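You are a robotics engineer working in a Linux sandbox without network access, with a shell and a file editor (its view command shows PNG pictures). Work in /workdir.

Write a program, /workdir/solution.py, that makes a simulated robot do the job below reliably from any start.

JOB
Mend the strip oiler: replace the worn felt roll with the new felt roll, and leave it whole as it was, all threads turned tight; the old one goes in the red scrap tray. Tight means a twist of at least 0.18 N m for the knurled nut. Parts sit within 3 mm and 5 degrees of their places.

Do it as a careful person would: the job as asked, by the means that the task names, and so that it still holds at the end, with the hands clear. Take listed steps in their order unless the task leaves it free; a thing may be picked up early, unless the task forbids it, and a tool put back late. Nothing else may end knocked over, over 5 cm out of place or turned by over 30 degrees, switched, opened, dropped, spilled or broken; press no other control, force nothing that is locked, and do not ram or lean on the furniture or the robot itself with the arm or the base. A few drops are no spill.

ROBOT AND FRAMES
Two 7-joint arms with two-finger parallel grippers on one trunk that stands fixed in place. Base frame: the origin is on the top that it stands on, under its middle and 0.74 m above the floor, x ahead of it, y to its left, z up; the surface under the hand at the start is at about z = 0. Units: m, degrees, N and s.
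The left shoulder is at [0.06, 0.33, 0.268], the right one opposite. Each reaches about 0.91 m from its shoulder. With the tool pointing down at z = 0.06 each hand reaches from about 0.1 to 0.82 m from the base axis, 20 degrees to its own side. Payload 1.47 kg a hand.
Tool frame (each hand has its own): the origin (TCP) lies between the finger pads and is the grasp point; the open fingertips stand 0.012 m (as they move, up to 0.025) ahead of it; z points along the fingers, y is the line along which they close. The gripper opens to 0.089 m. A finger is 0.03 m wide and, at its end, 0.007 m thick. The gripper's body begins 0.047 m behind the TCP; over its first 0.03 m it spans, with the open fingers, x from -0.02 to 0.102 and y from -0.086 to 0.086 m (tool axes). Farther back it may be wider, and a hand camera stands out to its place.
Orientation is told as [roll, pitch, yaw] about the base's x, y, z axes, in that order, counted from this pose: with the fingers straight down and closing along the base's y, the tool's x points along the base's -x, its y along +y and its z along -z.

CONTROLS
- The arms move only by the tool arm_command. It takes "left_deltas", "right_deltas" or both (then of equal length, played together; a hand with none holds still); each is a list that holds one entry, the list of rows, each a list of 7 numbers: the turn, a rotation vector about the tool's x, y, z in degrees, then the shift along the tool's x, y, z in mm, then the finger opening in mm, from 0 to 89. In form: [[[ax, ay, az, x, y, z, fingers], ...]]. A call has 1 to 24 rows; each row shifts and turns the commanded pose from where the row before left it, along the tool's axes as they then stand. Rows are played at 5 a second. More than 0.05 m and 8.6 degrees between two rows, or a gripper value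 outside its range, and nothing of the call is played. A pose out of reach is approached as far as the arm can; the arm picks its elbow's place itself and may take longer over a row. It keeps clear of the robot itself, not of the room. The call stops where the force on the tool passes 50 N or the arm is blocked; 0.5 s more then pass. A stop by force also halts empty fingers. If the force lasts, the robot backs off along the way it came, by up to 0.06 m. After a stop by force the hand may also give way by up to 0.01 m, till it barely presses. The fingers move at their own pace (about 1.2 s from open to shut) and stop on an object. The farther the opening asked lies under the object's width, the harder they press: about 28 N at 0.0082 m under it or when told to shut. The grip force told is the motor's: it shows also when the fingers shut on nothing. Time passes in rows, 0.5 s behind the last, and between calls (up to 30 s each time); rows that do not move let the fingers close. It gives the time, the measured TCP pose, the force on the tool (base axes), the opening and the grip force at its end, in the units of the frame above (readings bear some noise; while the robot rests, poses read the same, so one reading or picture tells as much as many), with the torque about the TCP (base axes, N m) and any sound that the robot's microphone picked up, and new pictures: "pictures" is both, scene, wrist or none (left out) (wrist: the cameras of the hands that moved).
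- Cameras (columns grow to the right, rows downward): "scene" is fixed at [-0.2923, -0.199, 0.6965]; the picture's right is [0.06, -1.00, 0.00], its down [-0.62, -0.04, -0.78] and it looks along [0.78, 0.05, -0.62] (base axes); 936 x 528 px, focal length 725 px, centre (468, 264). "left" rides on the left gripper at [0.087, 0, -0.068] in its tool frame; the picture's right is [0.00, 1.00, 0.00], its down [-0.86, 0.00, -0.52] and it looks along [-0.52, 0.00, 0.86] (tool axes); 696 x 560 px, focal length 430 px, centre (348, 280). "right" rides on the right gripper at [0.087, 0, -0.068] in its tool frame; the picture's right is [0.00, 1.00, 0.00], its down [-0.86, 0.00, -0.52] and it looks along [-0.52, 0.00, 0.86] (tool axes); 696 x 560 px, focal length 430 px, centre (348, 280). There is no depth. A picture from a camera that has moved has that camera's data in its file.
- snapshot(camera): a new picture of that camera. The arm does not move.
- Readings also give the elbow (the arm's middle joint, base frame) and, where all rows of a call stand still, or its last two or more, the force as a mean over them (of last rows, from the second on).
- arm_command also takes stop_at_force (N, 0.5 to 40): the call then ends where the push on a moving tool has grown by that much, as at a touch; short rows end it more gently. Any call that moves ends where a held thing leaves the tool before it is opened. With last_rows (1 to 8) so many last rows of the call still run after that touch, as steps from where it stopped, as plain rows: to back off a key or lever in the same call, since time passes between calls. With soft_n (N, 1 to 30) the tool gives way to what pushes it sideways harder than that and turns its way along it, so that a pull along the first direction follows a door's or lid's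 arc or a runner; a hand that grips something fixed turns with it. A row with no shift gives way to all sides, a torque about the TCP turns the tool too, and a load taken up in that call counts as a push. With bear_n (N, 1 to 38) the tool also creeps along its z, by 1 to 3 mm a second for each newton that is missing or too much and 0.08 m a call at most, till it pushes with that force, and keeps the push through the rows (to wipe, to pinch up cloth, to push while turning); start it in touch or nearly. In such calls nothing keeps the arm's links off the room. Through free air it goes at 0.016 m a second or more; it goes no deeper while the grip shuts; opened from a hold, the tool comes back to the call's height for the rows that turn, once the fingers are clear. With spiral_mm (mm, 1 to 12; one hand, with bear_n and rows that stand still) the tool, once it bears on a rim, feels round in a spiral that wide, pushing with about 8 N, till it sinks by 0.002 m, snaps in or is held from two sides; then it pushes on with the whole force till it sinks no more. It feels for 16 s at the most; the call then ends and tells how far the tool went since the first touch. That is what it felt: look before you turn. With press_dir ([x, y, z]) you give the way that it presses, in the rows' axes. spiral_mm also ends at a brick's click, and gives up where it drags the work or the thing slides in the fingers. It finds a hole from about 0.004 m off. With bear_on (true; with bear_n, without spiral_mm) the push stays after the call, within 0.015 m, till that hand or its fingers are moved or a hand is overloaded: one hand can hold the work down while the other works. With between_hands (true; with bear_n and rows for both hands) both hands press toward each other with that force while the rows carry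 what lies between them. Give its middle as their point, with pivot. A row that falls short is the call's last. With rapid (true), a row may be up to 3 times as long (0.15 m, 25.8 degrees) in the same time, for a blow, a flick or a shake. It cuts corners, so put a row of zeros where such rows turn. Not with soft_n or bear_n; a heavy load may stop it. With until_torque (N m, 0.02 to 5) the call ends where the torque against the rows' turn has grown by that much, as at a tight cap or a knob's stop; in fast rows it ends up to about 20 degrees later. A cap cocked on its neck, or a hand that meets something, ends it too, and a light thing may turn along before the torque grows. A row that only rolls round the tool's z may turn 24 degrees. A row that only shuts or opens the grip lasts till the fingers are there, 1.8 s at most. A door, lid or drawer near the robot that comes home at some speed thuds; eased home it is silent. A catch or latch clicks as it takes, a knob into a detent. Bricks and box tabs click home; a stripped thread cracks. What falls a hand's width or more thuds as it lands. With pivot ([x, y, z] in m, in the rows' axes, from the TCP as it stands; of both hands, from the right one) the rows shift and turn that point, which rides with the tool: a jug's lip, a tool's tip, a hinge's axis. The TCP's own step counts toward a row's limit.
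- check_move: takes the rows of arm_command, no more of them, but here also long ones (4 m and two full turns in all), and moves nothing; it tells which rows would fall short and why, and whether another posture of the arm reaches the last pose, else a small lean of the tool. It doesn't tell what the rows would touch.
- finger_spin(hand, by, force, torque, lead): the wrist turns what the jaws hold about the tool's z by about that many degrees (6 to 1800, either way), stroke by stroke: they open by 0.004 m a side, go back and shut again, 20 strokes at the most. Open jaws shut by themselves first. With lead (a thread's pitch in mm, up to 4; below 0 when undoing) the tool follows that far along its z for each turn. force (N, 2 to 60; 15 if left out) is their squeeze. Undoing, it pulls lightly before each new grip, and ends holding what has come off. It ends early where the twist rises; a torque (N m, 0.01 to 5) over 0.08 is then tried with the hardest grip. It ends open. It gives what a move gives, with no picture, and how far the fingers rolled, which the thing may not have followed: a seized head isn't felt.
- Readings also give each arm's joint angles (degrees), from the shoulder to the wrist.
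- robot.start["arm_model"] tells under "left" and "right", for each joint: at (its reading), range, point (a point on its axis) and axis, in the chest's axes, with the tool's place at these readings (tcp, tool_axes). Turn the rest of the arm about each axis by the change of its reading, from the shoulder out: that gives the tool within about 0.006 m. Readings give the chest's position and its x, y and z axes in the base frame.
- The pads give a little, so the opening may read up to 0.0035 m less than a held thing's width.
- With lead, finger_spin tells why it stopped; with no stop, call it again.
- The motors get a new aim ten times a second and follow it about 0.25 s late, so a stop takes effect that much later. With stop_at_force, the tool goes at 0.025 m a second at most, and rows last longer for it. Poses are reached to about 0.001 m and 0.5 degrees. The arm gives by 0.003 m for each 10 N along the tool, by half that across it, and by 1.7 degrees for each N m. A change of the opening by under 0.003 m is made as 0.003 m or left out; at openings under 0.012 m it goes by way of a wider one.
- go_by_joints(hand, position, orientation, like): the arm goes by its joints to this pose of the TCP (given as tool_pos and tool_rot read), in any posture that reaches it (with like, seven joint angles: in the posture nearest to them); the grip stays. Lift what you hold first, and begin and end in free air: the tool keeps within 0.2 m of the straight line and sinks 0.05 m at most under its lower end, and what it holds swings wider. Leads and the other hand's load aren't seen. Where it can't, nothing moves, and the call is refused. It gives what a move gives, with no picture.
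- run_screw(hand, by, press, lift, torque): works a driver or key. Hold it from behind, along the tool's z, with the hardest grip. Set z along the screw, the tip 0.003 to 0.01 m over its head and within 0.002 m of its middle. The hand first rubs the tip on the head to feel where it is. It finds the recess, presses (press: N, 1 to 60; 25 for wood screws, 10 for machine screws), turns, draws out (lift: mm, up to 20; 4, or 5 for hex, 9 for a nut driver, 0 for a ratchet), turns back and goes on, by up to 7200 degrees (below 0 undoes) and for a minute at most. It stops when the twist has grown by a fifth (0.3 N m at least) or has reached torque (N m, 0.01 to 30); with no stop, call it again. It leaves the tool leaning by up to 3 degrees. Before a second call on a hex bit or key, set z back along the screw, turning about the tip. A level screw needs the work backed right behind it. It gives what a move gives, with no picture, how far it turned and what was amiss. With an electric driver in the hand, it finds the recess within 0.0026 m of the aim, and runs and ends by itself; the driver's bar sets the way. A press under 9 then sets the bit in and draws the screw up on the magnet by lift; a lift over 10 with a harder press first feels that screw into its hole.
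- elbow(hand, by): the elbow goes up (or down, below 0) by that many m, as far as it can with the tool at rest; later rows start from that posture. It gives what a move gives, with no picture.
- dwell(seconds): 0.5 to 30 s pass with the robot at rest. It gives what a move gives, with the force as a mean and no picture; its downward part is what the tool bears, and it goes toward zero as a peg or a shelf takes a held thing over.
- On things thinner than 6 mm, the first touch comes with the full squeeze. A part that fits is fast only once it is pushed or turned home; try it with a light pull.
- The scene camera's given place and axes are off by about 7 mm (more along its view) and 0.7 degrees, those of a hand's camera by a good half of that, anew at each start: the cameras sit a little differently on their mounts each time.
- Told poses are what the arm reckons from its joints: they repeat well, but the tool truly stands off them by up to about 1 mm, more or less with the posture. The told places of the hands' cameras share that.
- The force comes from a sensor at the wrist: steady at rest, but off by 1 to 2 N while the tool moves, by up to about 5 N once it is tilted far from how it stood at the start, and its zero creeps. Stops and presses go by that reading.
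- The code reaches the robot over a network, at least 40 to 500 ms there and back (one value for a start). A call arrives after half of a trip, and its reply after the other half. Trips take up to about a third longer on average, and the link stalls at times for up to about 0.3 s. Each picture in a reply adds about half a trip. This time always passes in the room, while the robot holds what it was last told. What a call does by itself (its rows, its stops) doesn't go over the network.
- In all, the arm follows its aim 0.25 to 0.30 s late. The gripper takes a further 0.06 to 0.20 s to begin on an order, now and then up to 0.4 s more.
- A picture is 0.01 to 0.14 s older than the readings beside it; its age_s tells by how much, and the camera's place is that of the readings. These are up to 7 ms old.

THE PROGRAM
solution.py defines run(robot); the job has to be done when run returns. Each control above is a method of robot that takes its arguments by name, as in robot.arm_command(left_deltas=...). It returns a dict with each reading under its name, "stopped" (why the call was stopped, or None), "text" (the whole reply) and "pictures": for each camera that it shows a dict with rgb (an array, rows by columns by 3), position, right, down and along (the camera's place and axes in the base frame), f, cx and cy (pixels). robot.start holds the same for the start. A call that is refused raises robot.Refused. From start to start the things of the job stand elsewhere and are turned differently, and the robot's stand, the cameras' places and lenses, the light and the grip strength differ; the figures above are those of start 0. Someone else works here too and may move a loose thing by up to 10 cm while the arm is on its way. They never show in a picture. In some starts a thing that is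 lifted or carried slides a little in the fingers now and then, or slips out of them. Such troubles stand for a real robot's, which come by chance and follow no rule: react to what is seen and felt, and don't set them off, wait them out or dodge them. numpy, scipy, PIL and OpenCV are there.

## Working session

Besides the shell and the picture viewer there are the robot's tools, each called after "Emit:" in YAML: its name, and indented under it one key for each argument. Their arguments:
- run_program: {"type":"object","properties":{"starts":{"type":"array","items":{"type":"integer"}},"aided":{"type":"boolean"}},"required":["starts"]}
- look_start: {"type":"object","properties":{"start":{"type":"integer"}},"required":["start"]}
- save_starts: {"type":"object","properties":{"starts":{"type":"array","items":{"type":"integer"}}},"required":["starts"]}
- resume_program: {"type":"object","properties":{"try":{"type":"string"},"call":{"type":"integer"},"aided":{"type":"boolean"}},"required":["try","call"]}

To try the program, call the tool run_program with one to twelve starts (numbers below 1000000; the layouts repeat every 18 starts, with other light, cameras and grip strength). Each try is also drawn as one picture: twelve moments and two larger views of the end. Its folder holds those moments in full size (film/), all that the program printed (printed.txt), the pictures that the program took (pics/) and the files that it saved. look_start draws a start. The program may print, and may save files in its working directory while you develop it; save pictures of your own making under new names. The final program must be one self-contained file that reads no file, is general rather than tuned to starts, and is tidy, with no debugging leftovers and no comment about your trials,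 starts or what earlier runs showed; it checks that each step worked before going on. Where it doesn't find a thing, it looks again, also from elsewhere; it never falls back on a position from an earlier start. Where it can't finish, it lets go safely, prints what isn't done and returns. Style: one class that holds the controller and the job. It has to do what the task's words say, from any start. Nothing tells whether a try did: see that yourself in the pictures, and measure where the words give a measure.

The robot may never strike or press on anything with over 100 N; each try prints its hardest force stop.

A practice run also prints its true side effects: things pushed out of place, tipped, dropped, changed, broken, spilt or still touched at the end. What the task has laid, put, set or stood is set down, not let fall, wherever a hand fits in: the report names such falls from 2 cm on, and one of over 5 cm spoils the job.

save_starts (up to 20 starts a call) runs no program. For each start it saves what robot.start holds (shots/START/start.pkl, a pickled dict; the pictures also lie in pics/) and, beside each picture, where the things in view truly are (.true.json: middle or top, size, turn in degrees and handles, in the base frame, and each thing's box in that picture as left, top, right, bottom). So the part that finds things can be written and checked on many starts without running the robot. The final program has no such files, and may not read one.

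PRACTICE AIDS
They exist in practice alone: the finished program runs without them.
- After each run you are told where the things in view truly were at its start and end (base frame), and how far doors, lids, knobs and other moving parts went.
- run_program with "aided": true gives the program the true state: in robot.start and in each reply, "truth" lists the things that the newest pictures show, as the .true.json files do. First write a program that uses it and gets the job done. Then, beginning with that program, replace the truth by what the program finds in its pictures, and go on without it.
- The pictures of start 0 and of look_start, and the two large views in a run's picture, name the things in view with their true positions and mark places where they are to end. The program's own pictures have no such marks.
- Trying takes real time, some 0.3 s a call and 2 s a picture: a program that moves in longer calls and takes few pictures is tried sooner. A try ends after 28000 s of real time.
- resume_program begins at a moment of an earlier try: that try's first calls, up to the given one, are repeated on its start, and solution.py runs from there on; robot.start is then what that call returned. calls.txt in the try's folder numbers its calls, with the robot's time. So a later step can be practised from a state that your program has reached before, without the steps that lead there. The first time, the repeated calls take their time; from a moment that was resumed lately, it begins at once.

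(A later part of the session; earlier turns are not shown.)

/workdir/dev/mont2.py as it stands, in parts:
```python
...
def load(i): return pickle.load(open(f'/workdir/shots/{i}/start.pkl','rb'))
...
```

View /workdir/view/m3.png

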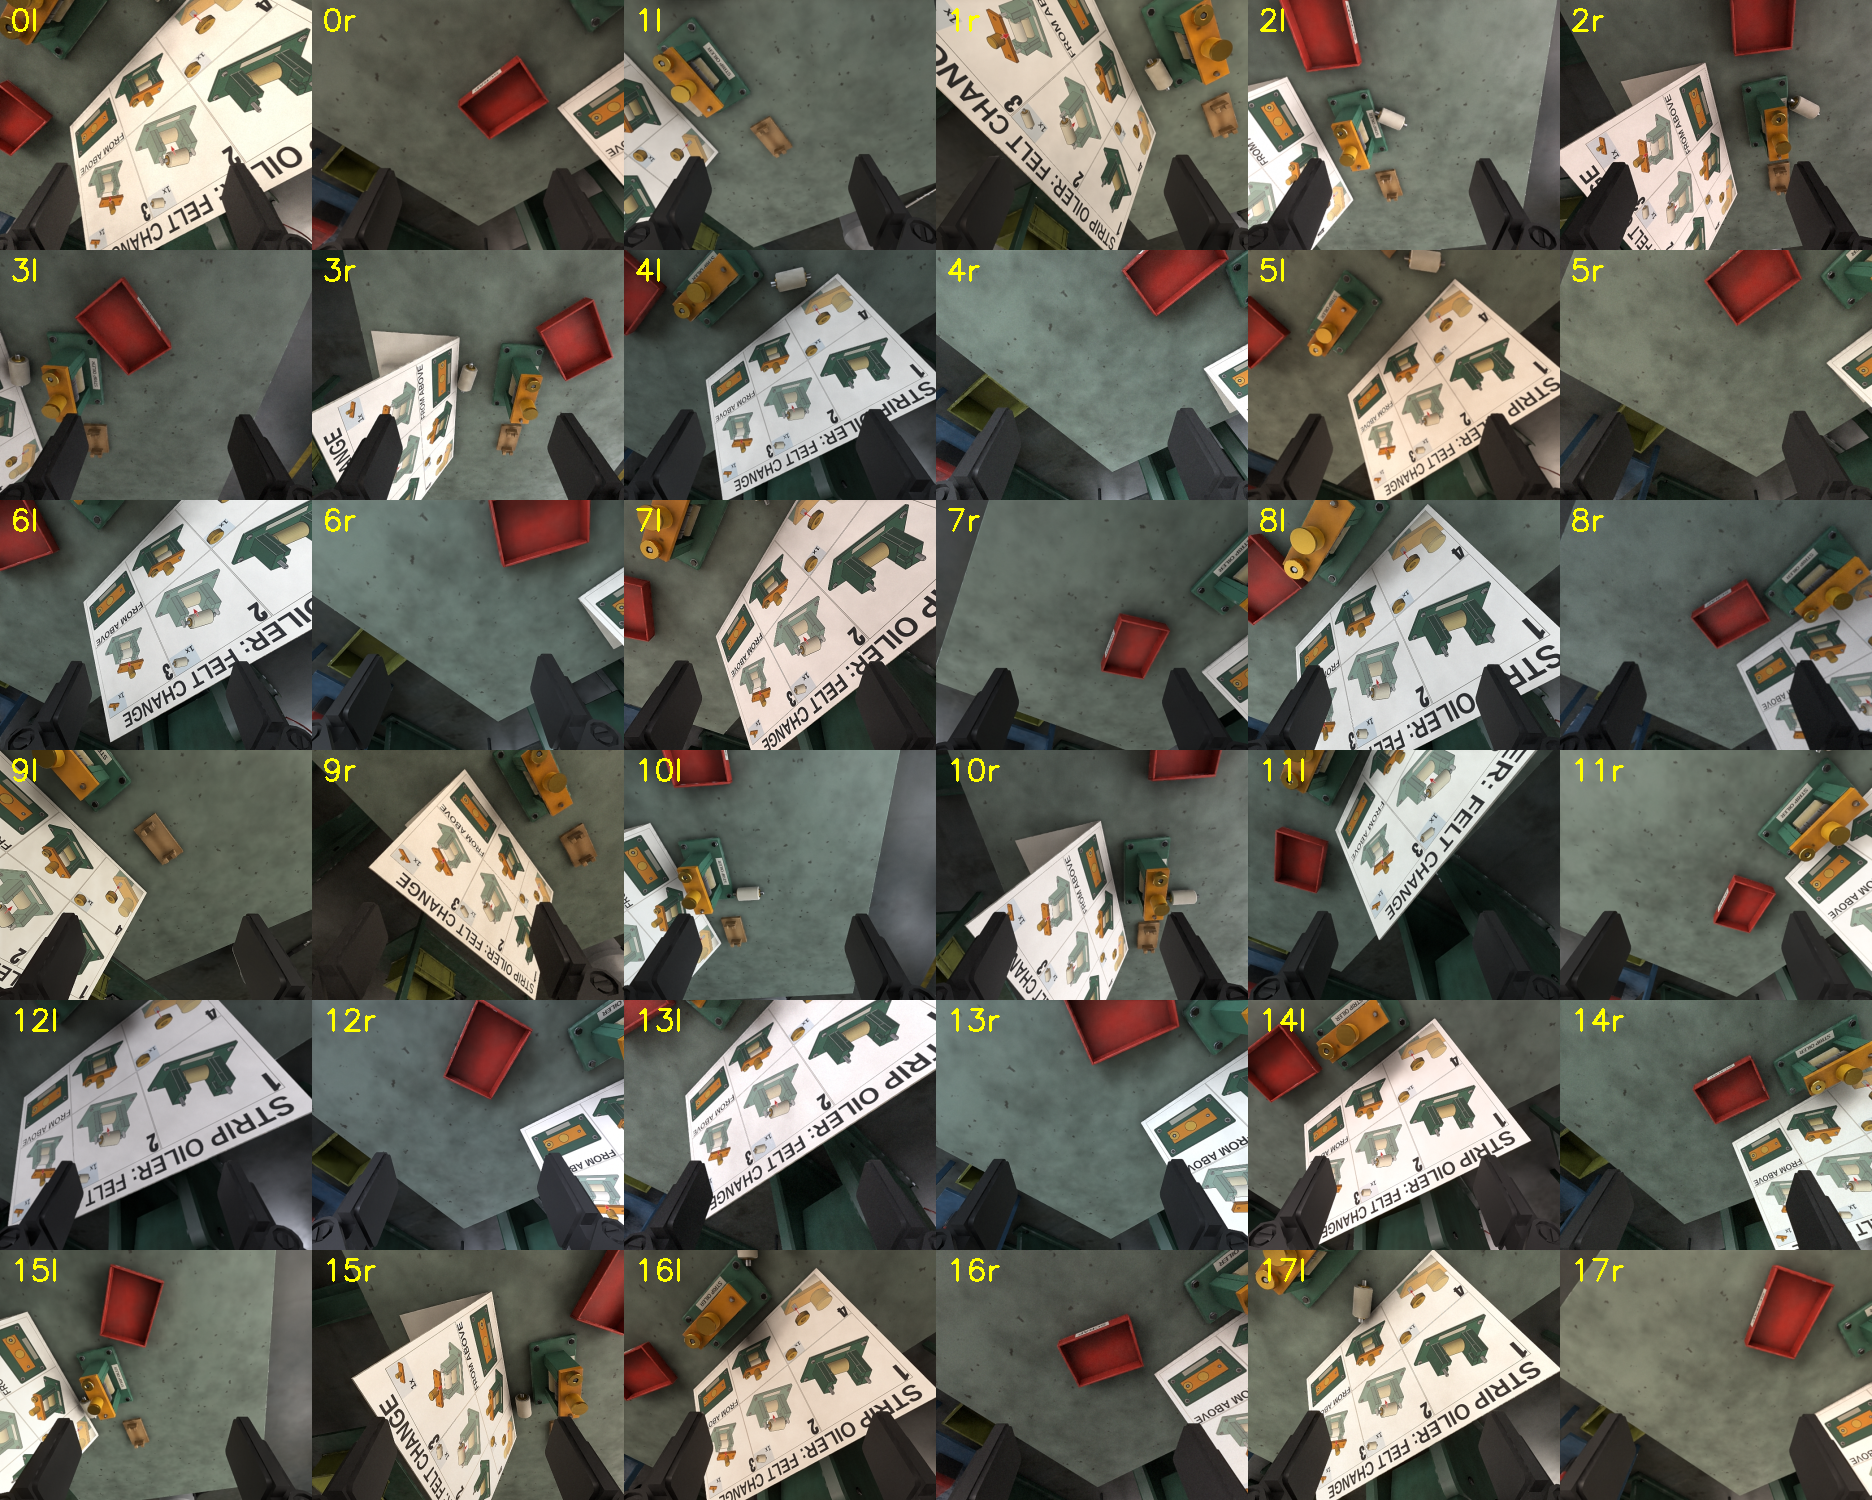

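```bash
cd /workdir; python3 -c "
import pickle,cv2,numpy as np
def L(i,c): return pickle.load(open(f'shots/{i}/start.pkl','rb'))['pictures'][c]['rgb'][:,:,::-1]
a=cv2.resize(L(0,'left')[::-1,::-1],None,fx=1.6,fy=1.6,interpolation=cv2.INTER_CUBIC)
b=cv2.resize(L(12,'left')[::-1,::-1][:,:500],None,fx=1.6,fy=1.6,interpolation=cv2.INTER_CUBIC)
cv2.imwrite('view/a.png',np.hstack([a,b]))
"
```

```text
(no output)
```

View /workdir/view/a.png

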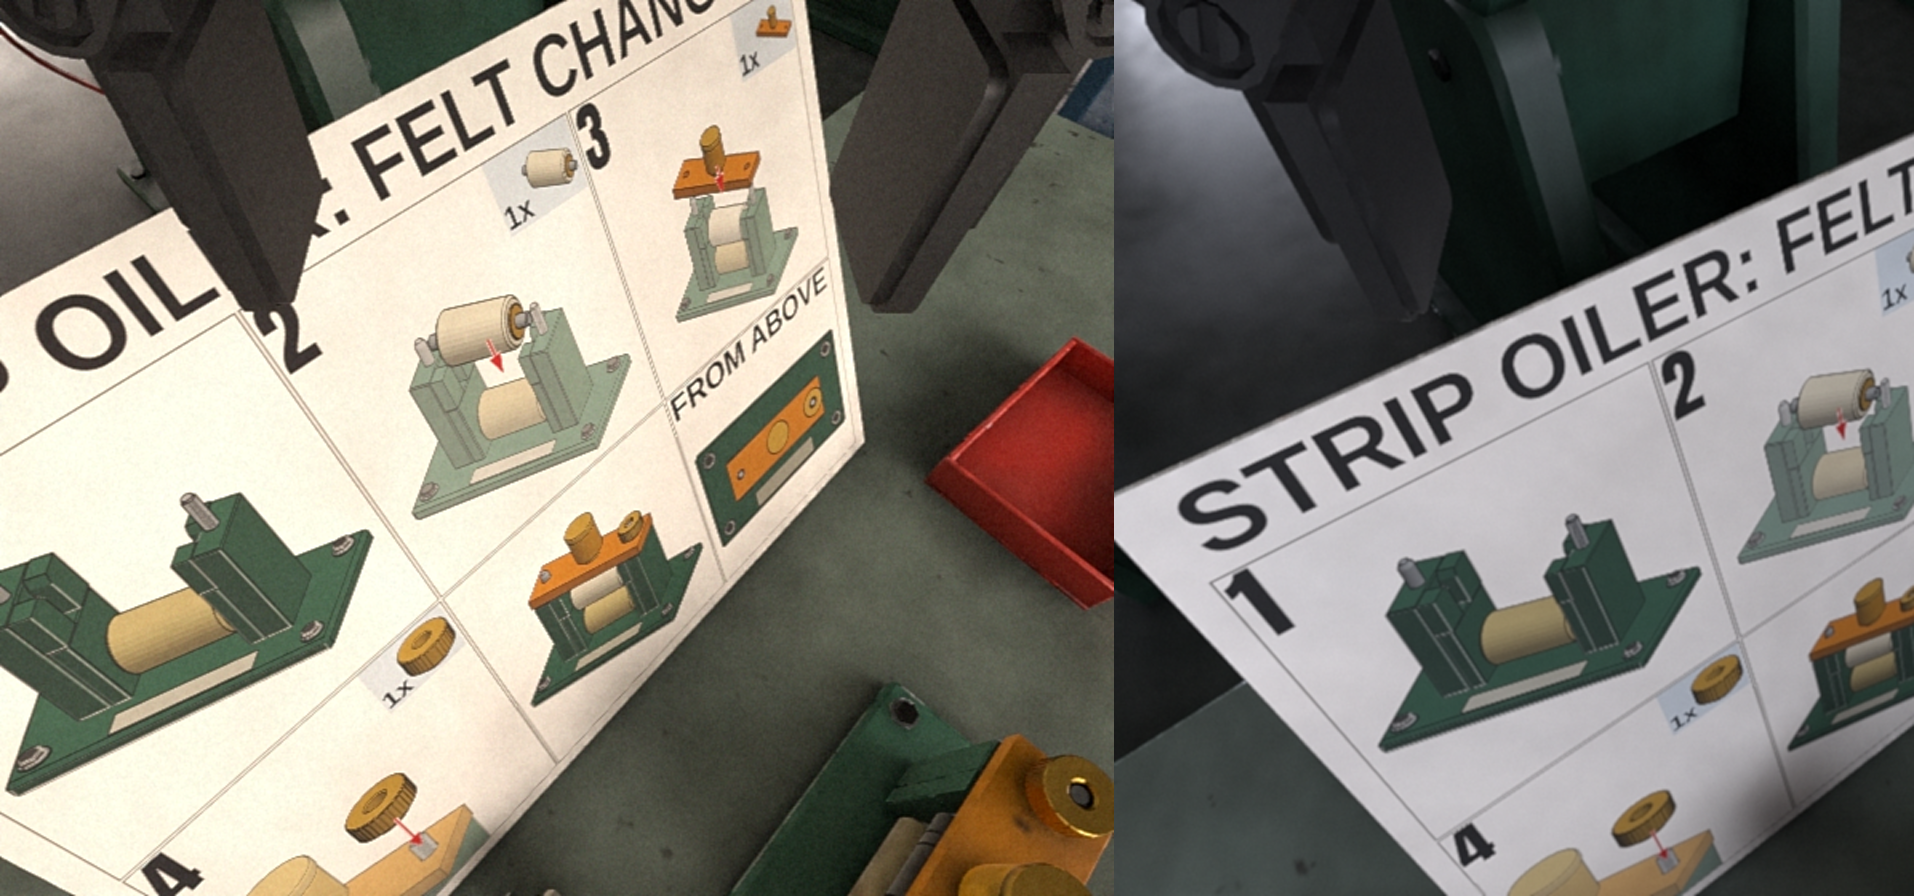

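```bash
cd /workdir; cat > dev/base.py <<'E'
import numpy as np, cv2, pickle, json
from scipy.spatial.transform import Rotation as Rot
R0=np.diag([-1.,1.,-1.])
def Rz(d): return Rot.from_euler('z',d,degrees=True).as_matrix()
def Ry(d): return Rot.from_euler('y',d,degrees=True).as_matrix()
def Rx(d): return Rot.from_euler('x',d,degrees=True).as_matrix()
class X:
    def __init__(s,robot):
        s.r=robot; s.st=robot.start; s.open={h:min(89,robot.start[h+'_grip_width']*1000) for h in('left','right')}
        s.truth={}; s.up(robot.start)
    def up(s,r):
        if 'left_tool_pos' in r: s.st=r
        tr=r.get('truth') or []
        if isinstance(tr,dict): tr=tr.get('things',[])
        for t in tr: s.truth[t['name']]=t
        return r
    def pose(s,h):
        return np.array(s.st[h+'_tool_pos']), Rot.from_euler('xyz',s.st[h+'_tool_rot'],degrees=True).as_matrix()@R0
    def rows(s,p0,Ra,p1,Rb,o,step=.04,ast=8):
        rv=Rot.from_matrix(Ra.T@Rb).as_rotvec()
        n=int(max(1,np.ceil(np.linalg.norm(p1-p0)/step),np.ceil(np.degrees(np.linalg.norm(rv))/ast)))
        out=[];R=Ra
        for i in range(n):
            out.append([*map(float,np.degrees(rv)/n),*map(float,R.T@(p1-p0)/n*1000),float(o)])
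            R=R@Rot.from_rotvec(rv/n).as_matrix()
        return out
    def go(s,h,p,R=None,o=None,step=.04,ast=8,**k):
        p0,Ra=s.pose(h); p=np.array(p,float)
        if R is None: R=Ra
        if o is not None: s.open[h]=o
        rows=s.rows(p0,Ra,p,R,s.open[h],step,ast)
        while rows:
            kk=dict(k)
            if len(rows)>24: kk.pop('pictures',None)
            r=s.up(s.r.arm_command(**{h+'_deltas':[rows[:24]]},**kk)); rows=rows[24:]
            if r['stopped']: break
        p1,R1=s.pose(h)
        print('go',h,p.round(4),'err',((p1-p)*1000).round(1),np.degrees(Rot.from_matrix(R1@R.T).as_rotvec()).round(1),'F',r[h+'_ft_force'],'M',r[h+'_moment'],'w',r[h+'_grip_width'],r[h+'_finger_force'],'q',r[h+'_joint angles'],r['stopped'],'t',r['time_s'])
        return r
    def grip(s,h,o,**k):
        s.open[h]=o
        r=s.up(s.r.arm_command(**{h+'_deltas':[[[0,0,0,0,0,0,o]]]},**k))
        print('grip',o,r[h+'_tool_pos'],'w',r[h+'_grip_width'],r[h+'_finger_force'],'F',r[h+'_ft_force'],r[h+'_moment'],r['stopped'],r['time_s'])
        return r
    def look(s,h,tgt,yaw,dist,tilt=0,**k):
        R=Rz(yaw)@Ry(tilt)@R0
        cam=np.array(tgt)-R@np.array([-.5175,0,.8557])*dist
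        return s.go(h,cam-R@np.array([.087,0,-.068]),R,pictures='wrist',**k)
E
cat dev/base.py > solution.py; cat >> solution.py <<'E'
def run(robot):
    x=X(robot); h='right'
    print(type(robot.start['truth']), robot.start['truth'])
    print([a for a in dir(robot) if not a.startswith('_')])
    b=x.truth['oiler bridge']; c=np.array(b['centre']); yaw=b['yaw']
    x.go('left',[.35,.35,.35])
    x.go(h,[c[0],c[1],.33])
    r=x.look(h,[c[0],c[1],.09],yaw+90,.20); print(r['text'])
    x.look(h,[c[0],c[1],.09],yaw+90,.20,tilt=31)
    x.look(h,[c[0],c[1],.06],yaw+90,.22,tilt=-25)
    x.look(h,[c[0],c[1],.09],yaw+45,.22)
    x.look(h,[c[0],c[1],.09],yaw,.22)
    x.look(h,[c[0],c[1],.09],yaw+90,.22)
    n=np.array(x.truth['knurled nut']['centre'])
    R=Rz(yaw+90)@R0
    x.go(h,n+[0,0,.06],R,o=45,pictures='both')
    x.go(h,n+[0,0,.03],R,pictures='both')
    r=robot.check_move(right_deltas=[[[0,0,90,0,0,0,45],[0,0,90,0,0,0,45],[0,0,90,0,0,0,45],[0,0,0,0,800,0,45]]]); print(r)
    x.go(h,n+[0,0,.10],R)
    for o in (89,70,50,40,30,26,20,10,0):
        x.grip(h,o,pictures='both')
E
```

```text
(no output)
```

Emit:
run_program:
  starts: [0]
  aided: true

```text
start 0: the program ran to its end; ended at 35 s after 21 calls; force stops 1, the hardest at 57 N; side effects: none; picture: runs/002_start0/film.png
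truly, at the start (base frame, m): new felt roll middle [0.257, 0.056, 0.018], turned -131.0 degrees; oiler bridge middle [0.284, -0.087, 0.114], turned -45.0 degrees; knurled nut middle [0.32, -0.122, 0.108], turned -45.0 degrees; worn felt roll middle [0.284, -0.087, 0.069], turned -45.0 degrees; scrap top [0.513, -0.261, 0.004], turned -50.0 degrees; leaflet middle [0.454, 0.081, 0.133], turned -45.0 degrees; red scrap tray middle [0.513, -0.261, 0.015], turned -50.0 degrees; roll rest middle [0.115, 0.055, 0.017], turned -45.0 degrees
truly, at the end (base frame, m): new felt roll middle [0.257, 0.056, 0.018], turned -131.0 degrees; oiler bridge middle [0.284, -0.087, 0.114], turned -45.0 degrees; knurled nut middle [0.32, -0.122, 0.108], turned -45.0 degrees; worn felt roll middle [0.284, -0.087, 0.069], turned -45.0 degrees; scrap top [0.513, -0.261, 0.004], turned -50.0 degrees; leaflet middle [0.454, 0.081, 0.133], turned -45.0 degrees; red scrap tray middle [0.513, -0.261, 0.015], turned -50.0 degrees; roll rest middle [0.115, 0.055, 0.017], turned -45.0 degrees
t 21.4
{'stopped': None, 'text': "right hand would fall short: row 4 (row 4: the arm would meet the robot's body; short by 0.603 m and 0.0 degrees; another posture of the arm reaches the last pose)", 'right hand would fall short': "row 4 (row 4: the arm would meet the robot's body; short by 0.603 m and 0.0 degrees; another posture of the arm reaches the last pose)", 'truth': [{'name': 'new felt roll', 'centre': [0.257, 0.056, 0.018], 'size': [0.084, 0.036, 0.036], 'yaw': -131.0, 'tilt': 0, 'foot_top_z': [0.0, 0.036]}, {'name': 'oiler bridge', 'centre': [0.284, -0.087, 0.114], 'size': [0.124, 0.04, 0.048], 'yaw': -45.0, 'tilt': 0, 'foot_top_z': [0.09, 0.138]}, {'name': 'knurled nut', 'centre': [0.32,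 -0.122, 0.108], 'size': [0.026, 0.026, 0.016], 'yaw': -45.0, 'tilt': 0, 'foot_top_z': [0.1, 0.116]}, {'name': 'worn felt roll', 'centre': [0.284, -0.087, 0.069], 'size': [0.084, 0.036, 0.036], 'yaw': -45.0, 'tilt': 0, 'foot_top_z': [0.051, 0.087]}, {'name': 'scrap', 'top': [0.513, -0.261, 0.004], 'size': [0.136, 0.096], 'yaw': -50.0}, {'name': 'leaflet', 'centre': [0.454, 0.081, 0.133], 'size': [0.42, 0.193, 0.265], 'yaw': -45.0, 'tilt': 0, 'foot_top_z': [0.0, 0.265]}, {'name': 'red scrap tray', 'centre': [0.513, -0.261, 0.015], 'size': [0.15, 0.11, 0.03], 'yaw': -50.0, 'tilt': 0, 'foot_top_z': [0.0, 0.03]}, {'name': 'roll rest', 'centre': [0.115, 0.055, 0.017], 'size': [0.11, 0.06, 0.034], 'yaw': -45.0, 'tilt': 0, 'foot_top_z': [0.0, 0.034]}], 'pictures': {}}
go right [ 0.32  -0.122  0.208] err [-0.2 -0.2  0.3] [-0.1 -0.2 -0.2] F [0.3, 0.1, -0.1] M [0.0, 0.05, 0.01] w 0.0456 0.0 q [116.6, -63.3, -59.0, 140.4, -50.3, 87.0, -141.3] None t 22.8
grip 89 [0.3199, -0.1221, 0.208] w 0.0887 0.0 F [0.3, -0.1, 0.0] [0.02, 0.05, 0.0] None 24.2
grip 70 [0.3199, -0.1221, 0.208] w 0.07 0.1 F [0.3, -0.3, 0.0] [0.04, 0.05, 0.0] None 25.6
grip 50 [0.3199, -0.1221, 0.2079] w 0.05 0.1 F [0.3, -0.2, 0.1] [0.04, 0.05, 0.0] None 27.0
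grip 40 [0.3199, -0.1221, 0.2079] w 0.0399 0.0 F [0.4, -0.1, 0.1] [0.03, 0.06, 0.0] None 28.4
grip 30 [0.3199, -0.1222, 0.2078] w 0.0299 0.1 F [0.2, 0.0, 0.0] [0.01, 0.03, 0.0] None 29.9
grip 26 [0.3199, -0.1222, 0.2078] w 0.026 0.1 F [0.3, -0.2, 0.0] [0.04, 0.05, 0.0] None 31.2
grip 20 [0.3199, -0.1222, 0.2078] w 0.0201 0.0 F [0.3, 0.2, 0.0] [-0.03, 0.05, 0.01] None 32.5
grip 10 [0.3201, -0.1221, 0.2078] w 0.01 0.0 F [0.4, -0.2, 0.2] [0.03, 0.07, 0.0] None 33.9
grip 0 [0.3201, -0.1221, 0.2078] w 0.0 22.4 F [0.2, -0.1, 0.2] [0.02, 0.04, 0.0] None 35.1
```

```bash
cd /workdir/runs/002_start0; ls . pics film; cut -c1-330 printed.txt | head -50; head -30 calls.txt | cut -c1-200
```

```text
.:
calls.txt
film
film.png
pics
printed.txt
solution.py

film:
00_0s.png
01_7s.png
02_19s.png
03_20s.png
04_21s.png
05_26s.png
06_27s.png
07_30s.png
08_31s.png
09_32s.png
10_35s.png
11_35s.png

pics:
000_left.json
000_left.png
000_right.json
000_right.png
000_scene.json
000_scene.png
003_right.json
003_right.png
005_right.json
005_right.png
006_right.json
006_right.png
007_right.json
007_right.png
009_right.json
009_right.png
010_right.json
010_right.png
012_right.json
012_right.png
012_scene.json
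012_scene.png
013_right.json
013_right.png
013_scene.json
013_scene.png
016_right.json
016_right.png
016_scene.json
016_scene.png
017_right.json
017_right.png
017_scene.json
017_scene.png
018_right.json
018_right.png
018_scene.json
018_scene.png
019_right.json
019_right.png
019_scene.json
019_scene.png
020_right.json
020_right.png
020_scene.json
020_scene.png
021_right.json
021_right.png
021_scene.json
021_scene.png
022_right.json
022_right.png
022_scene.json
022_scene.png
023_right.json
023_right.png
023_scene.json
023_scene.png
024_right.json
024_right.png
024_scene.json
024_scene.png
<class 'list'> [{'name': 'new felt roll', 'centre': [0.257, 0.056, 0.018], 'size': [0.084, 0.036, 0.036], 'yaw': -131.0, 'tilt': 0, 'foot_top_z': [0.0, 0.036]}, {'name': 'oiler bridge', 'centre': [0.284, -0.087, 0.114], 'size': [0.124, 0.04, 0.048], 'yaw': -45.0, 'tilt': 0, 'foot_top_z': [0.09, 0.138]}, {'name': 'knurled nut', '
['Refused', 'start']
go left [0.35 0.35 0.35] err [0.2 0.5 0.4] [-0.1 -0.1 -0. ] F [-0.1, 0.0, 0.0] M [-0.01, -0.02, 0.0] w 0.0887 0.0 q [27.9, -39.9, -21.1, 128.4, -13.3, 89.5, -168.5] None t 2.4
go right [ 0.284 -0.087  0.33 ] err [0.1 0.6 0.2] [-0.2 -0.1 -0.1] F [0.0, 0.0, 0.0] M [0.01, -0.01, 0.0] w 0.0887 0.2 q [62.1, -29.4, -11.1, 127.0, -5.6, 82.0, -126.7] None t 4.7
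go right [ 0.2723 -0.0987  0.1931] err [-0.2 -0.  -0.1] [ 0.3  0.3 -0.1] F [0.2, -0.8, 0.4] M [0.12, 0.03, 0.0] w 0.0887 0.1 q [71.3, -31.3, -22.3, 149.7, -12.7, 60.2, -166.6] None t 6.5
time_s: 6.5
left_tool_pos: [0.3504, 0.3499, 0.35]
left_tool_rot: [0.0, 0.0, 0.0]
left_ft_force: [-0.2, 0.2, 0.1]
left_moment: [-0.03, -0.03, 0.01]
left_grip_width: 0.0887
left_finger_force: 0.1
left_joint angles: [28.0, -39.9, -21.0, 128.4, -13.3, 89.5, -168.4]
left_elbow: [-0.0639, 0.4172, 0.5241]
right_tool_pos: [0.2721, -0.0987, 0.193]
right_tool_rot: [0.4, 0.0, 44.9]
right_ft_force: [0.2, -0.8, 0.4]
right_moment: [0.12, 0.03, 0.0]
right_grip_width: 0.0887
right_finger_force: 0.1
right_joint angles: [71.3, -31.3, -22.3, 149.7, -12.7, 60.2, -166.6]
right_elbow: [0.0433, -0.441, 0.5438]
right joints allow a turn about the tool's z of: [360.0, -60.0]
chest position: [0.0001, -0.0001, 0.2681]
chest axes: [[1.0, 0.0, 0.0], [0.0, 1.0, 0.0], [0.0, 0.0, 1.0]]
go right [ 0.3116 -0.0594  0.1869] err [-0.5  0.4  0.3] [-0.3 -0.   0.3] F [0.3, 0.1, 0.2] M [0.01, 0.03, -0.01] w 0.0887 0.0 q [157.1, -51.4, -89.5, 109.1, -34.2, 103.8, -142.2] None t 9.0
go right [ 0.2309 -0.1401  0.1576] err [ 0.1  0.  -0.8] [ 0.5 -0.2 -0. ] F [0.5, -0.1, -0.5] M [0.0, 0.05, 0.02] w 0.0887 0.0 q [87.9, -92.3, -48.8, 179.8, -66.3, 73.8, -135.0] None t 11.4
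go right [ 0.2572 -0.087   0.2103] err [0.4 0.8 0.2] [-0.3 -0.   0.1] F [0.2, -0.4, 0.0] M [0.07, 0.03, 0.01] w 0.0887 0.0 q [113.5, -51.1, -51.1, 144.7, -38.4, 76.9, -94.1] None t 13.5
go right [ 0.265  -0.068   0.2103] err [ 0.5 -0.4 -0.1] [ 0.2  0.2 -0.3] F [0.5, -0.3, -0.1] M [0.06, 0.06, 0.0] w 0.0887 0.2 q [107.5, -40.5, -48.2, 143.1, -30.8, 69.5, -55.8] None t 15.4
go right [ 0.265  -0.106   0.2103] err [0.2 0.1 0.4] [0.  0.  0.3] F [0.5, 0.0, 0.4] M [0.0, 0.07, 0.0] w 0.0887 0.0 q [118.5, -63.4, -53.9, 145.2, -46.4, 86.1, -134.4] None t 18.6
go right [ 0.32  -0.122  0.168] err [ 0.4 -0.4 -0.5] [-0.1 -0.1 -0.3] F [0.3, 0.1, 0.1] M [-0.01, 0.05, 0.01] w 0.0456 0.1 q [116.6, -63.8, -64.8, 144.4, -55.2, 82.3, -140.3] None t 20.2
go right [ 0.32  -0.122  0.138] err [ 0.5  0.3 15.5] [-0.1  0.1 -0.2] F [-0.3, -1.0, 2.5] M [0.05, 0.06, 0.04] w 0.0456 0.0 q [116.5, -63.2, -67.1, 145.5, -56.6, 79.9, -140.3] stopped in row 1 (right hand): the force on the tool passed its limit at 57 N (the readings are from after the stop); the commanded pose is now the measur
{'stopped': None, 'text': "right hand would fall short: row 4 (row 4: the arm would meet the robot's body; short by 0.603 m and 0.0 degrees; another posture of the arm reaches the last pose)", 'right hand would fall short': "row 4 (row 4: the arm would meet the robot's body; short by 0.603 m and 0.0 degrees; another posture of t
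go right [ 0.32  -0.122  0.208] err [-0.2 -0.2  0.3] [-0.1 -0.2 -0.2] F [0.3, 0.1, -0.1] M [0.0, 0.05, 0.01] w 0.0456 0.0 q [116.6, -63.3, -59.0, 140.4, -50.3, 87.0, -141.3] None t 22.8
grip 89 [0.3199, -0.1221, 0.208] w 0.0887 0.0 F [0.3, -0.1, 0.0] [0.02, 0.05, 0.0] None 24.2
grip 70 [0.3199, -0.1221, 0.208] w 0.07 0.1 F [0.3, -0.3, 0.0] [0.04, 0.05, 0.0] None 25.6
grip 50 [0.3199, -0.1221, 0.2079] w 0.05 0.1 F [0.3, -0.2, 0.1] [0.04, 0.05, 0.0] None 27.0
grip 40 [0.3199, -0.1221, 0.2079] w 0.0399 0.0 F [0.4, -0.1, 0.1] [0.03, 0.06, 0.0] None 28.4
grip 30 [0.3199, -0.1222, 0.2078] w 0.0299 0.1 F [0.2, 0.0, 0.0] [0.01, 0.03, 0.0] None 29.9
grip 26 [0.3199, -0.1222, 0.2078] w 0.026 0.1 F [0.3, -0.2, 0.0] [0.04, 0.05, 0.0] None 31.2
grip 20 [0.3199, -0.1222, 0.2078] w 0.0201 0.0 F [0.3, 0.2, 0.0] [-0.03, 0.05, 0.01] None 32.5
grip 10 [0.3201, -0.1221, 0.2078] w 0.01 0.0 F [0.4, -0.2, 0.2] [0.03, 0.07, 0.0] None 33.9
grip 0 [0.3201, -0.1221, 0.2078] w 0.0 22.4 F [0.2, -0.1, 0.2] [0.02, 0.04, 0.0] None 35.1
1 2.4 s arm_command
2 4.7 s arm_command
3 6.5 s arm_command
4 9.0 s arm_command
5 11.4 s arm_command
6 13.5 s arm_command
7 15.4 s arm_command
8 18.6 s arm_command
9 20.2 s arm_command
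10 21.4 s arm_command
11 21.7 s check_move
12 22.8 s arm_command
13 24.2 s arm_command
14 25.6 s arm_command
15 27.0 s arm_command
16 28.4 s arm_command
17 29.9 s arm_command
18 31.2 s arm_command
19 32.5 s arm_command
20 33.9 s arm_command
21 35.1 s arm_command
```

View /workdir/runs/002_start0/film.png

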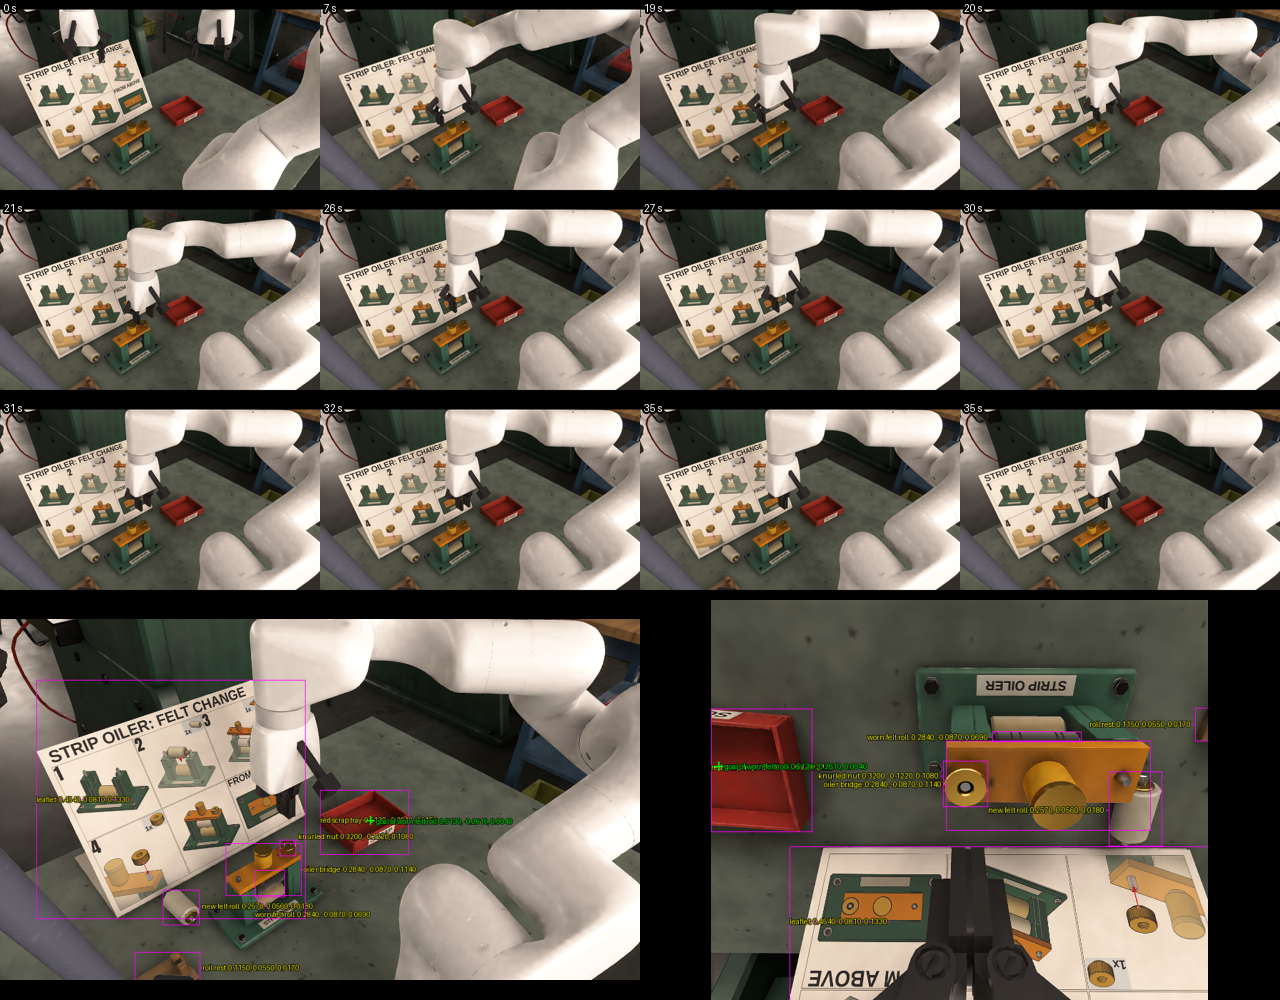

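```bash
cd /workdir; cat > dev/tile.py <<'E'
import sys,cv2,numpy as np
# tile.py out cols scale files...
out,cols,sc=sys.argv[1],int(sys.argv[2]),float(sys.argv[3])
ims=[]
for f in sys.argv[4:]:
    crop=None
    if ':' in f: f,c=f.split(':'); crop=list(map(int,c.split(',')))
    im=cv2.imread(f)
    if crop: im=im[crop[1]:crop[3],crop[0]:crop[2]]
    im=cv2.resize(im,None,fx=sc,fy=sc,interpolation=cv2.INTER_CUBIC if sc>1 else cv2.INTER_AREA)
    cv2.putText(im,f.split('/')[-1][:-4],(5,15),0,.5,(0,255,255),1); ims.append(im)
H=max(i.shape[0] for i in ims);W=max(i.shape[1] for i in ims)
ims=[cv2.copyMakeBorder(i,0,H-i.shape[0],0,W-i.shape[1],0) for i in ims]
while len(ims)%cols: ims.append(ims[0]*0)
cv2.imwrite(out,np.vstack([np.hstack(ims[k:k+cols]) for k in range(0,len(ims),cols)]))
E
cd runs/002_start0/pics; python3 /workdir/dev/tile.py /workdir/view/a.png 3 1.3 003_right.png:110,100,590,480 005_right.png:110,100,590,480 006_right.png:110,100,590,480 007_right.png:110,100,590,480 009_right.png:110,100,590,480 012_right.png:110,100,590,480; cat 003_right.json
```

```text
{"position": [0.2109, -0.1606, 0.2611], "right": [-0.7071, 0.7071, 0.0069], "down": [0.6075, 0.6025, 0.5177], "along": [0.3618, 0.3703, -0.8556], "f": 430.2, "cx": 348.0, "cy": 280.0, "age_s": 0.019}
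```

View /workdir/view/a.png

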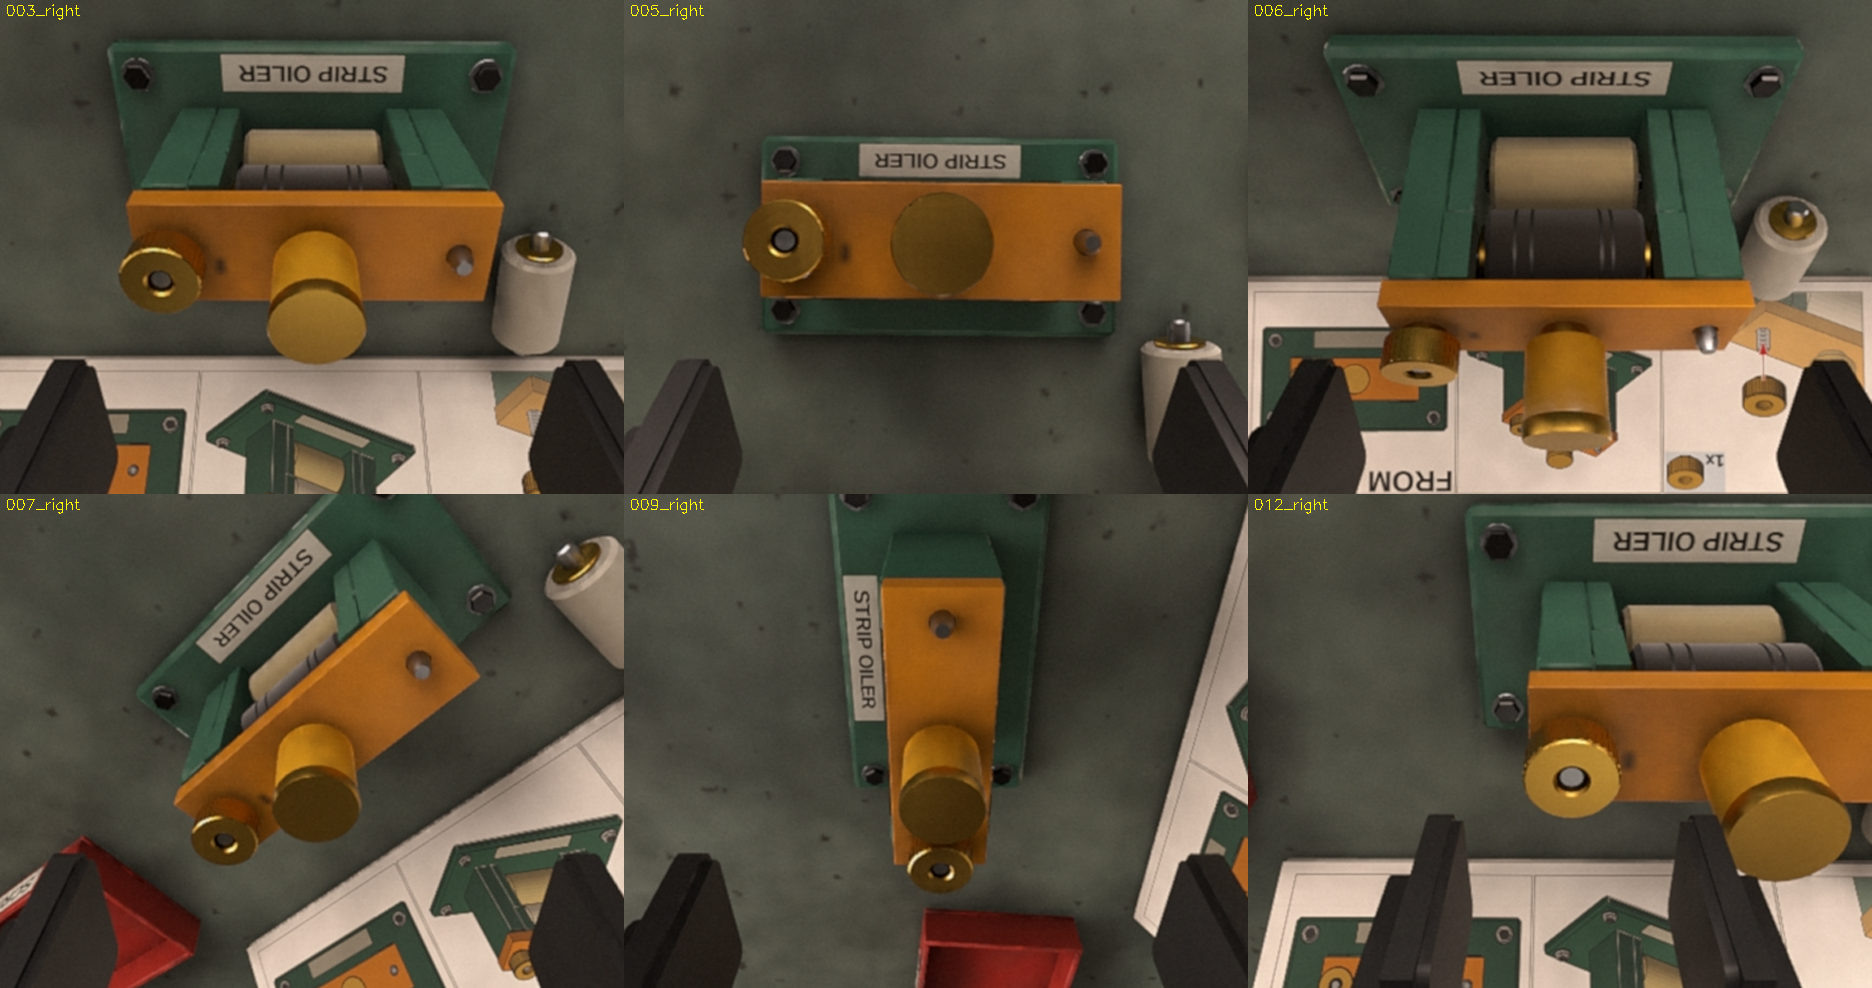

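```bash
cd /workdir; cat >> dev/base.py <<'E'
    def spin(s,h,**k):
        r=s.up(s.r.finger_spin(hand=h,**k))
        print('SPIN',k,'|',' | '.join(l for l in r['text'].split('\n') if not l.startswith(('left' if h=='right' else 'right','chest'))))
        print('   nut',s.truth.get('knurled nut'))
        s.open[h]=r[h+'_grip_width']*1000
        return r
def tip(w): return .012+np.sqrt(.055**2-(w/2-.009)**2)-.04204
E
cat dev/base.py > solution.py; cat >> solution.py <<'E'
def run(robot):
    x=X(robot); h='right'
    b=x.truth['oiler bridge']; c=np.array(b['centre']); yaw=b['yaw']
    x.go('left',[.35,.35,.35])
    n=np.array(x.truth['knurled nut']['centre'])
    R=Rz(yaw)@R0
    x.go(h,[n[0],n[1],.30],R,o=38)
    x.go(h,[n[0],n[1],.18],R,pictures='both')
    x.go(h,[n[0],n[1],.104+.025],R,pictures='both',stop_at_force=8)
    x.grip(h,22,pictures='wrist')
    x.grip(h,0,pictures='wrist')
    x.grip(h,34)
    x.spin(h,by=-60,lead=-1,force=30,torque=0.6)
    x.up(robot.snapshot(camera=h))
    x.spin(h,by=-360,lead=-1,force=30)
    x.up(robot.snapshot(camera=h))
    x.spin(h,by=-1800,lead=-1,force=30)
    x.up(robot.snapshot(camera=h))
    print(x.truth['knurled nut'])
E
```

```text
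(no output)
```

Emit:
run_program:
  starts: [0]
  aided: true

```text
start 0: the program ran to its end; ended at 129 s after 13 calls; force stops 0; side effects: none; picture: runs/003_start0/film.png
truly, at the start (base frame, m): new felt roll middle [0.257, 0.056, 0.018], turned -131.0 degrees; oiler bridge middle [0.284, -0.087, 0.114], turned -45.0 degrees; knurled nut middle [0.32, -0.122, 0.108], turned -45.0 degrees; worn felt roll middle [0.284, -0.087, 0.069], turned -45.0 degrees; scrap top [0.513, -0.261, 0.004], turned -50.0 degrees; leaflet middle [0.454, 0.081, 0.133], turned -45.0 degrees; red scrap tray middle [0.513, -0.261, 0.015], turned -50.0 degrees; roll rest middle [0.115, 0.055, 0.017], turned -45.0 degrees
truly, at the end (base frame, m): new felt roll middle [0.257, 0.056, 0.018], turned -131.0 degrees; oiler bridge middle [0.284, -0.087, 0.114], turned -45.0 degrees; knurled nut middle [0.32, -0.122, 0.113], turned -126.0 degrees; worn felt roll middle [0.284, -0.087, 0.069], turned -45.0 degrees; scrap top [0.513, -0.261, 0.004], turned -50.0 degrees; leaflet middle [0.454, 0.081, 0.133], turned -45.0 degrees; red scrap tray middle [0.513, -0.261, 0.015], turned -50.0 degrees; roll rest middle [0.115, 0.055, 0.017], turned -45.0 degrees
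[0.02, 0.03, 0.01] w 0.0384 0.1 q [50.0, -24.0, -11.0, 148.2, -5.2, 55.7, -92.0] None t 5.5
go right [ 0.32  -0.122  0.129] err [-0.8  0.3  0.2] [0.1 0.2 0.3] F [0.0, -0.3, 0.5] M [0.05, 0.0, 0.0] w 0.0384 0.0 q [50.1, -18.3, -11.6, 152.8, -4.9, 45.3, -92.8] None t 8.3
grip 22 [0.3187, -0.122, 0.1291] w 0.026 18.2 F [-2.9, -0.7, 1.7] [0.06, 0.06, -0.01] None 9.8
grip 0 [0.3187, -0.1221, 0.1291] w 0.026 26.8 F [-3.2, -0.9, 2.0] [0.03, 0.11, 0.03] None 11.2
grip 34 [0.3189, -0.1218, 0.1293] w 0.034 0.1 F [0.0, -0.4, 0.2] [0.06, -0.01, 0.0] None 12.5
SPIN {'by': -60, 'lead': -1, 'force': 30, 'torque': 0.6} | time_s: 19.0 | right_tool_pos: [0.3189, -0.1226, 0.13] | right_tool_rot: [0.0, 0.1, 15.2] | right_ft_force: [0.3, -0.1, 0.5] | right_mean force: [0.19, -0.59, -0.2] | right_moment: [0.02, 0.05, 0.0] | right_grip_width: 0.0388 | right_finger_force: 0.1 | right_joint angles: [55.5, -19.0, -17.1, 152.8, -7.6, 45.8, -150.6] | right_elbow: [0.0461, -0.378, 0.5611] | fingers rolled: -60.0 | strokes: 1
   nut {'name': 'knurled nut', 'centre': [0.32, -0.122, 0.108], 'size': [0.026, 0.026, 0.016], 'yaw': 14.0, 'tilt': 0, 'foot_top_z': [0.1, 0.116]}
SPIN {'by': -360, 'lead': -1, 'force': 30} | time_s: 53.2 | right_tool_pos: [0.3194, -0.1227, 0.1308] | right_tool_rot: [-0.4, 0.0, 15.2] | right_ft_force: [0.1, -0.1, 0.1] | right_mean force: [0.11, -0.15, 0.14] | right_moment: [0.03, 0.01, 0.0] | right_grip_width: 0.0388 | right_finger_force: 0.1 | right_joint angles: [72.2, -21.6, -33.9, 152.3, -16.7, 47.4, -143.5] | right_elbow: [0.067, -0.403, 0.5561] | fingers rolled: -360.0 | strokes: 3
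   nut {'name': 'knurled nut', 'centre': [0.32, -0.122, 0.109], 'size': [0.026, 0.026, 0.016], 'yaw': 14.0, 'tilt': 0, 'foot_top_z': [0.101, 0.117]}
SPIN {'by': -1800, 'lead': -1, 'force': 30} | time_s: 129.1 | right_tool_pos: [0.3194, -0.1225, 0.1351] | right_tool_rot: [-0.4, -0.6, 56.0] | right_ft_force: [0.1, 0.0, -0.1] | right_mean force: [0.05, 0.03, 0.1] | right_moment: [0.02, 0.03, 0.0] | right_grip_width: 0.0388 | right_finger_force: 0.1 | right_joint angles: [86.7, -28.3, -48.3, 151.9, -27.6, 50.5, -175.8] | right_elbow: [0.0931, -0.44, 0.5429] | fingers rolled: -940.0 | strokes: 6
   nut {'name': 'knurled nut', 'centre': [0.32, -0.122, 0.113], 'size': [0.026, 0.026, 0.016], 'yaw': -126.0, 'tilt': 0, 'foot_top_z': [0.105, 0.121]}
{'name': 'knurled nut', 'centre': [0.32, -0.122, 0.113], 'size': [0.026, 0.026, 0.016], 'yaw': -126.0, 'tilt': 0, 'foot_top_z': [0.105, 0.121]}
```

```bash
cd /workdir; cat runs/003_start0/calls.txt | tail -3; cat dev/base.py > solution.py; cat >> solution.py <<'E'
def run(robot):
    x=X(robot); h='right'
    for i in range(5):
        r=x.spin(h,by=-1800,lead=-1.25,force=30)
        x.up(robot.snapshot(camera=h))
        print(x.truth['knurled nut'])
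        if r[h+'_grip_width']<0.03: break
    p,R=x.pose(h)
    x.go(h,p+[0,0,.02],o=0,pictures='wrist')
    print(x.truth['knurled nut'])
    x.go(h,p+[0,0,.05],o=0,pictures='wrist')
E
```

```text
11 53.3 s snapshot
12 129.1 s finger_spin
13 129.2 s snapshot
```

Emit:
resume_program:
  try: "003_start0"
  call: 13
  aided: true

```text
start 0: the program ran to its end; ended at 205 s after 4 calls; force stops 0; side effects: so nut is still touched; picture: runs/004_start0/film.png
truly, at the start (base frame, m): new felt roll middle [0.257, 0.056, 0.018], turned -131.0 degrees; oiler bridge middle [0.284, -0.087, 0.114], turned -45.0 degrees; knurled nut middle [0.32, -0.122, 0.108], turned -45.0 degrees; worn felt roll middle [0.284, -0.087, 0.069], turned -45.0 degrees; scrap top [0.513, -0.261, 0.004], turned -50.0 degrees; leaflet middle [0.454, 0.081, 0.133], turned -45.0 degrees; red scrap tray middle [0.513, -0.261, 0.015], turned -50.0 degrees; roll rest middle [0.115, 0.055, 0.017], turned -45.0 degrees
truly, at the end (base frame, m): new felt roll middle [0.257, 0.056, 0.018], turned -131.0 degrees; oiler bridge middle [0.284, -0.087, 0.114], turned -45.0 degrees; knurled nut middle [0.32, -0.123, 0.17], turned 53.0 degrees; worn felt roll middle [0.284, -0.087, 0.069], turned -45.0 degrees; scrap top [0.513, -0.261, 0.004], turned -50.0 degrees; leaflet middle [0.454, 0.081, 0.133], turned -45.0 degrees; red scrap tray middle [0.513, -0.261, 0.015], turned -50.0 degrees; roll rest middle [0.115, 0.055, 0.017], turned -45.0 degrees
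SPIN {'by': -1800, 'lead': -1.25, 'force': 30} | time_s: 202.5 | right_tool_pos: [0.3192, -0.1233, 0.1421] | right_tool_rot: [0.1, -0.5, 56.4] | right_ft_force: [0.3, 0.1, -0.2] | right_moment: [0.0, 0.04, -0.01] | right_grip_width: 0.026 | right_finger_force: 28.0 | right_joint angles: [93.0, -33.3, -53.8, 150.7, -32.6, 54.7, -172.2] | right_elbow: [0.1091, -0.4619, 0.5301] | fingers rolled: -900.0 | strokes: 6 | stopped: it has come off its thread and is still held
   nut {'name': 'knurled nut', 'centre': [0.319, -0.122, 0.12], 'size': [0.026, 0.026, 0.016], 'yaw': 53.0, 'tilt': 1, 'foot_top_z': [0.112, 0.129]}
{'name': 'knurled nut', 'centre': [0.319, -0.123, 0.12], 'size': [0.026, 0.026, 0.016], 'yaw': 53.0, 'tilt': 1, 'foot_top_z': [0.112, 0.129]}
go right [ 0.3192 -0.1233  0.1621] err [-0.7  0.2  0.6] [0.  0.  0.1] F [0.6, 0.2, -0.4] M [-0.01, 0.08, 0.0] w 0.026 27.6 q [95.0, -37.9, -53.4, 148.7, -34.3, 60.6, -169.9] None t 203.6
{'name': 'knurled nut', 'centre': [0.319, -0.122, 0.141], 'size': [0.026, 0.026, 0.016], 'yaw': 53.0, 'tilt': 1, 'foot_top_z': [0.133, 0.149]}
go right [ 0.3192 -0.1233  0.1921] err [-0.2 -0.1 -0.6] [-0.1  0.1  0. ] F [0.1, -0.2, -0.3] M [0.03, 0.03, 0.01] w 0.026 27.7 q [97.2, -42.3, -52.1, 145.3, -34.9, 67.7, -168.2] None t 204.5
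```

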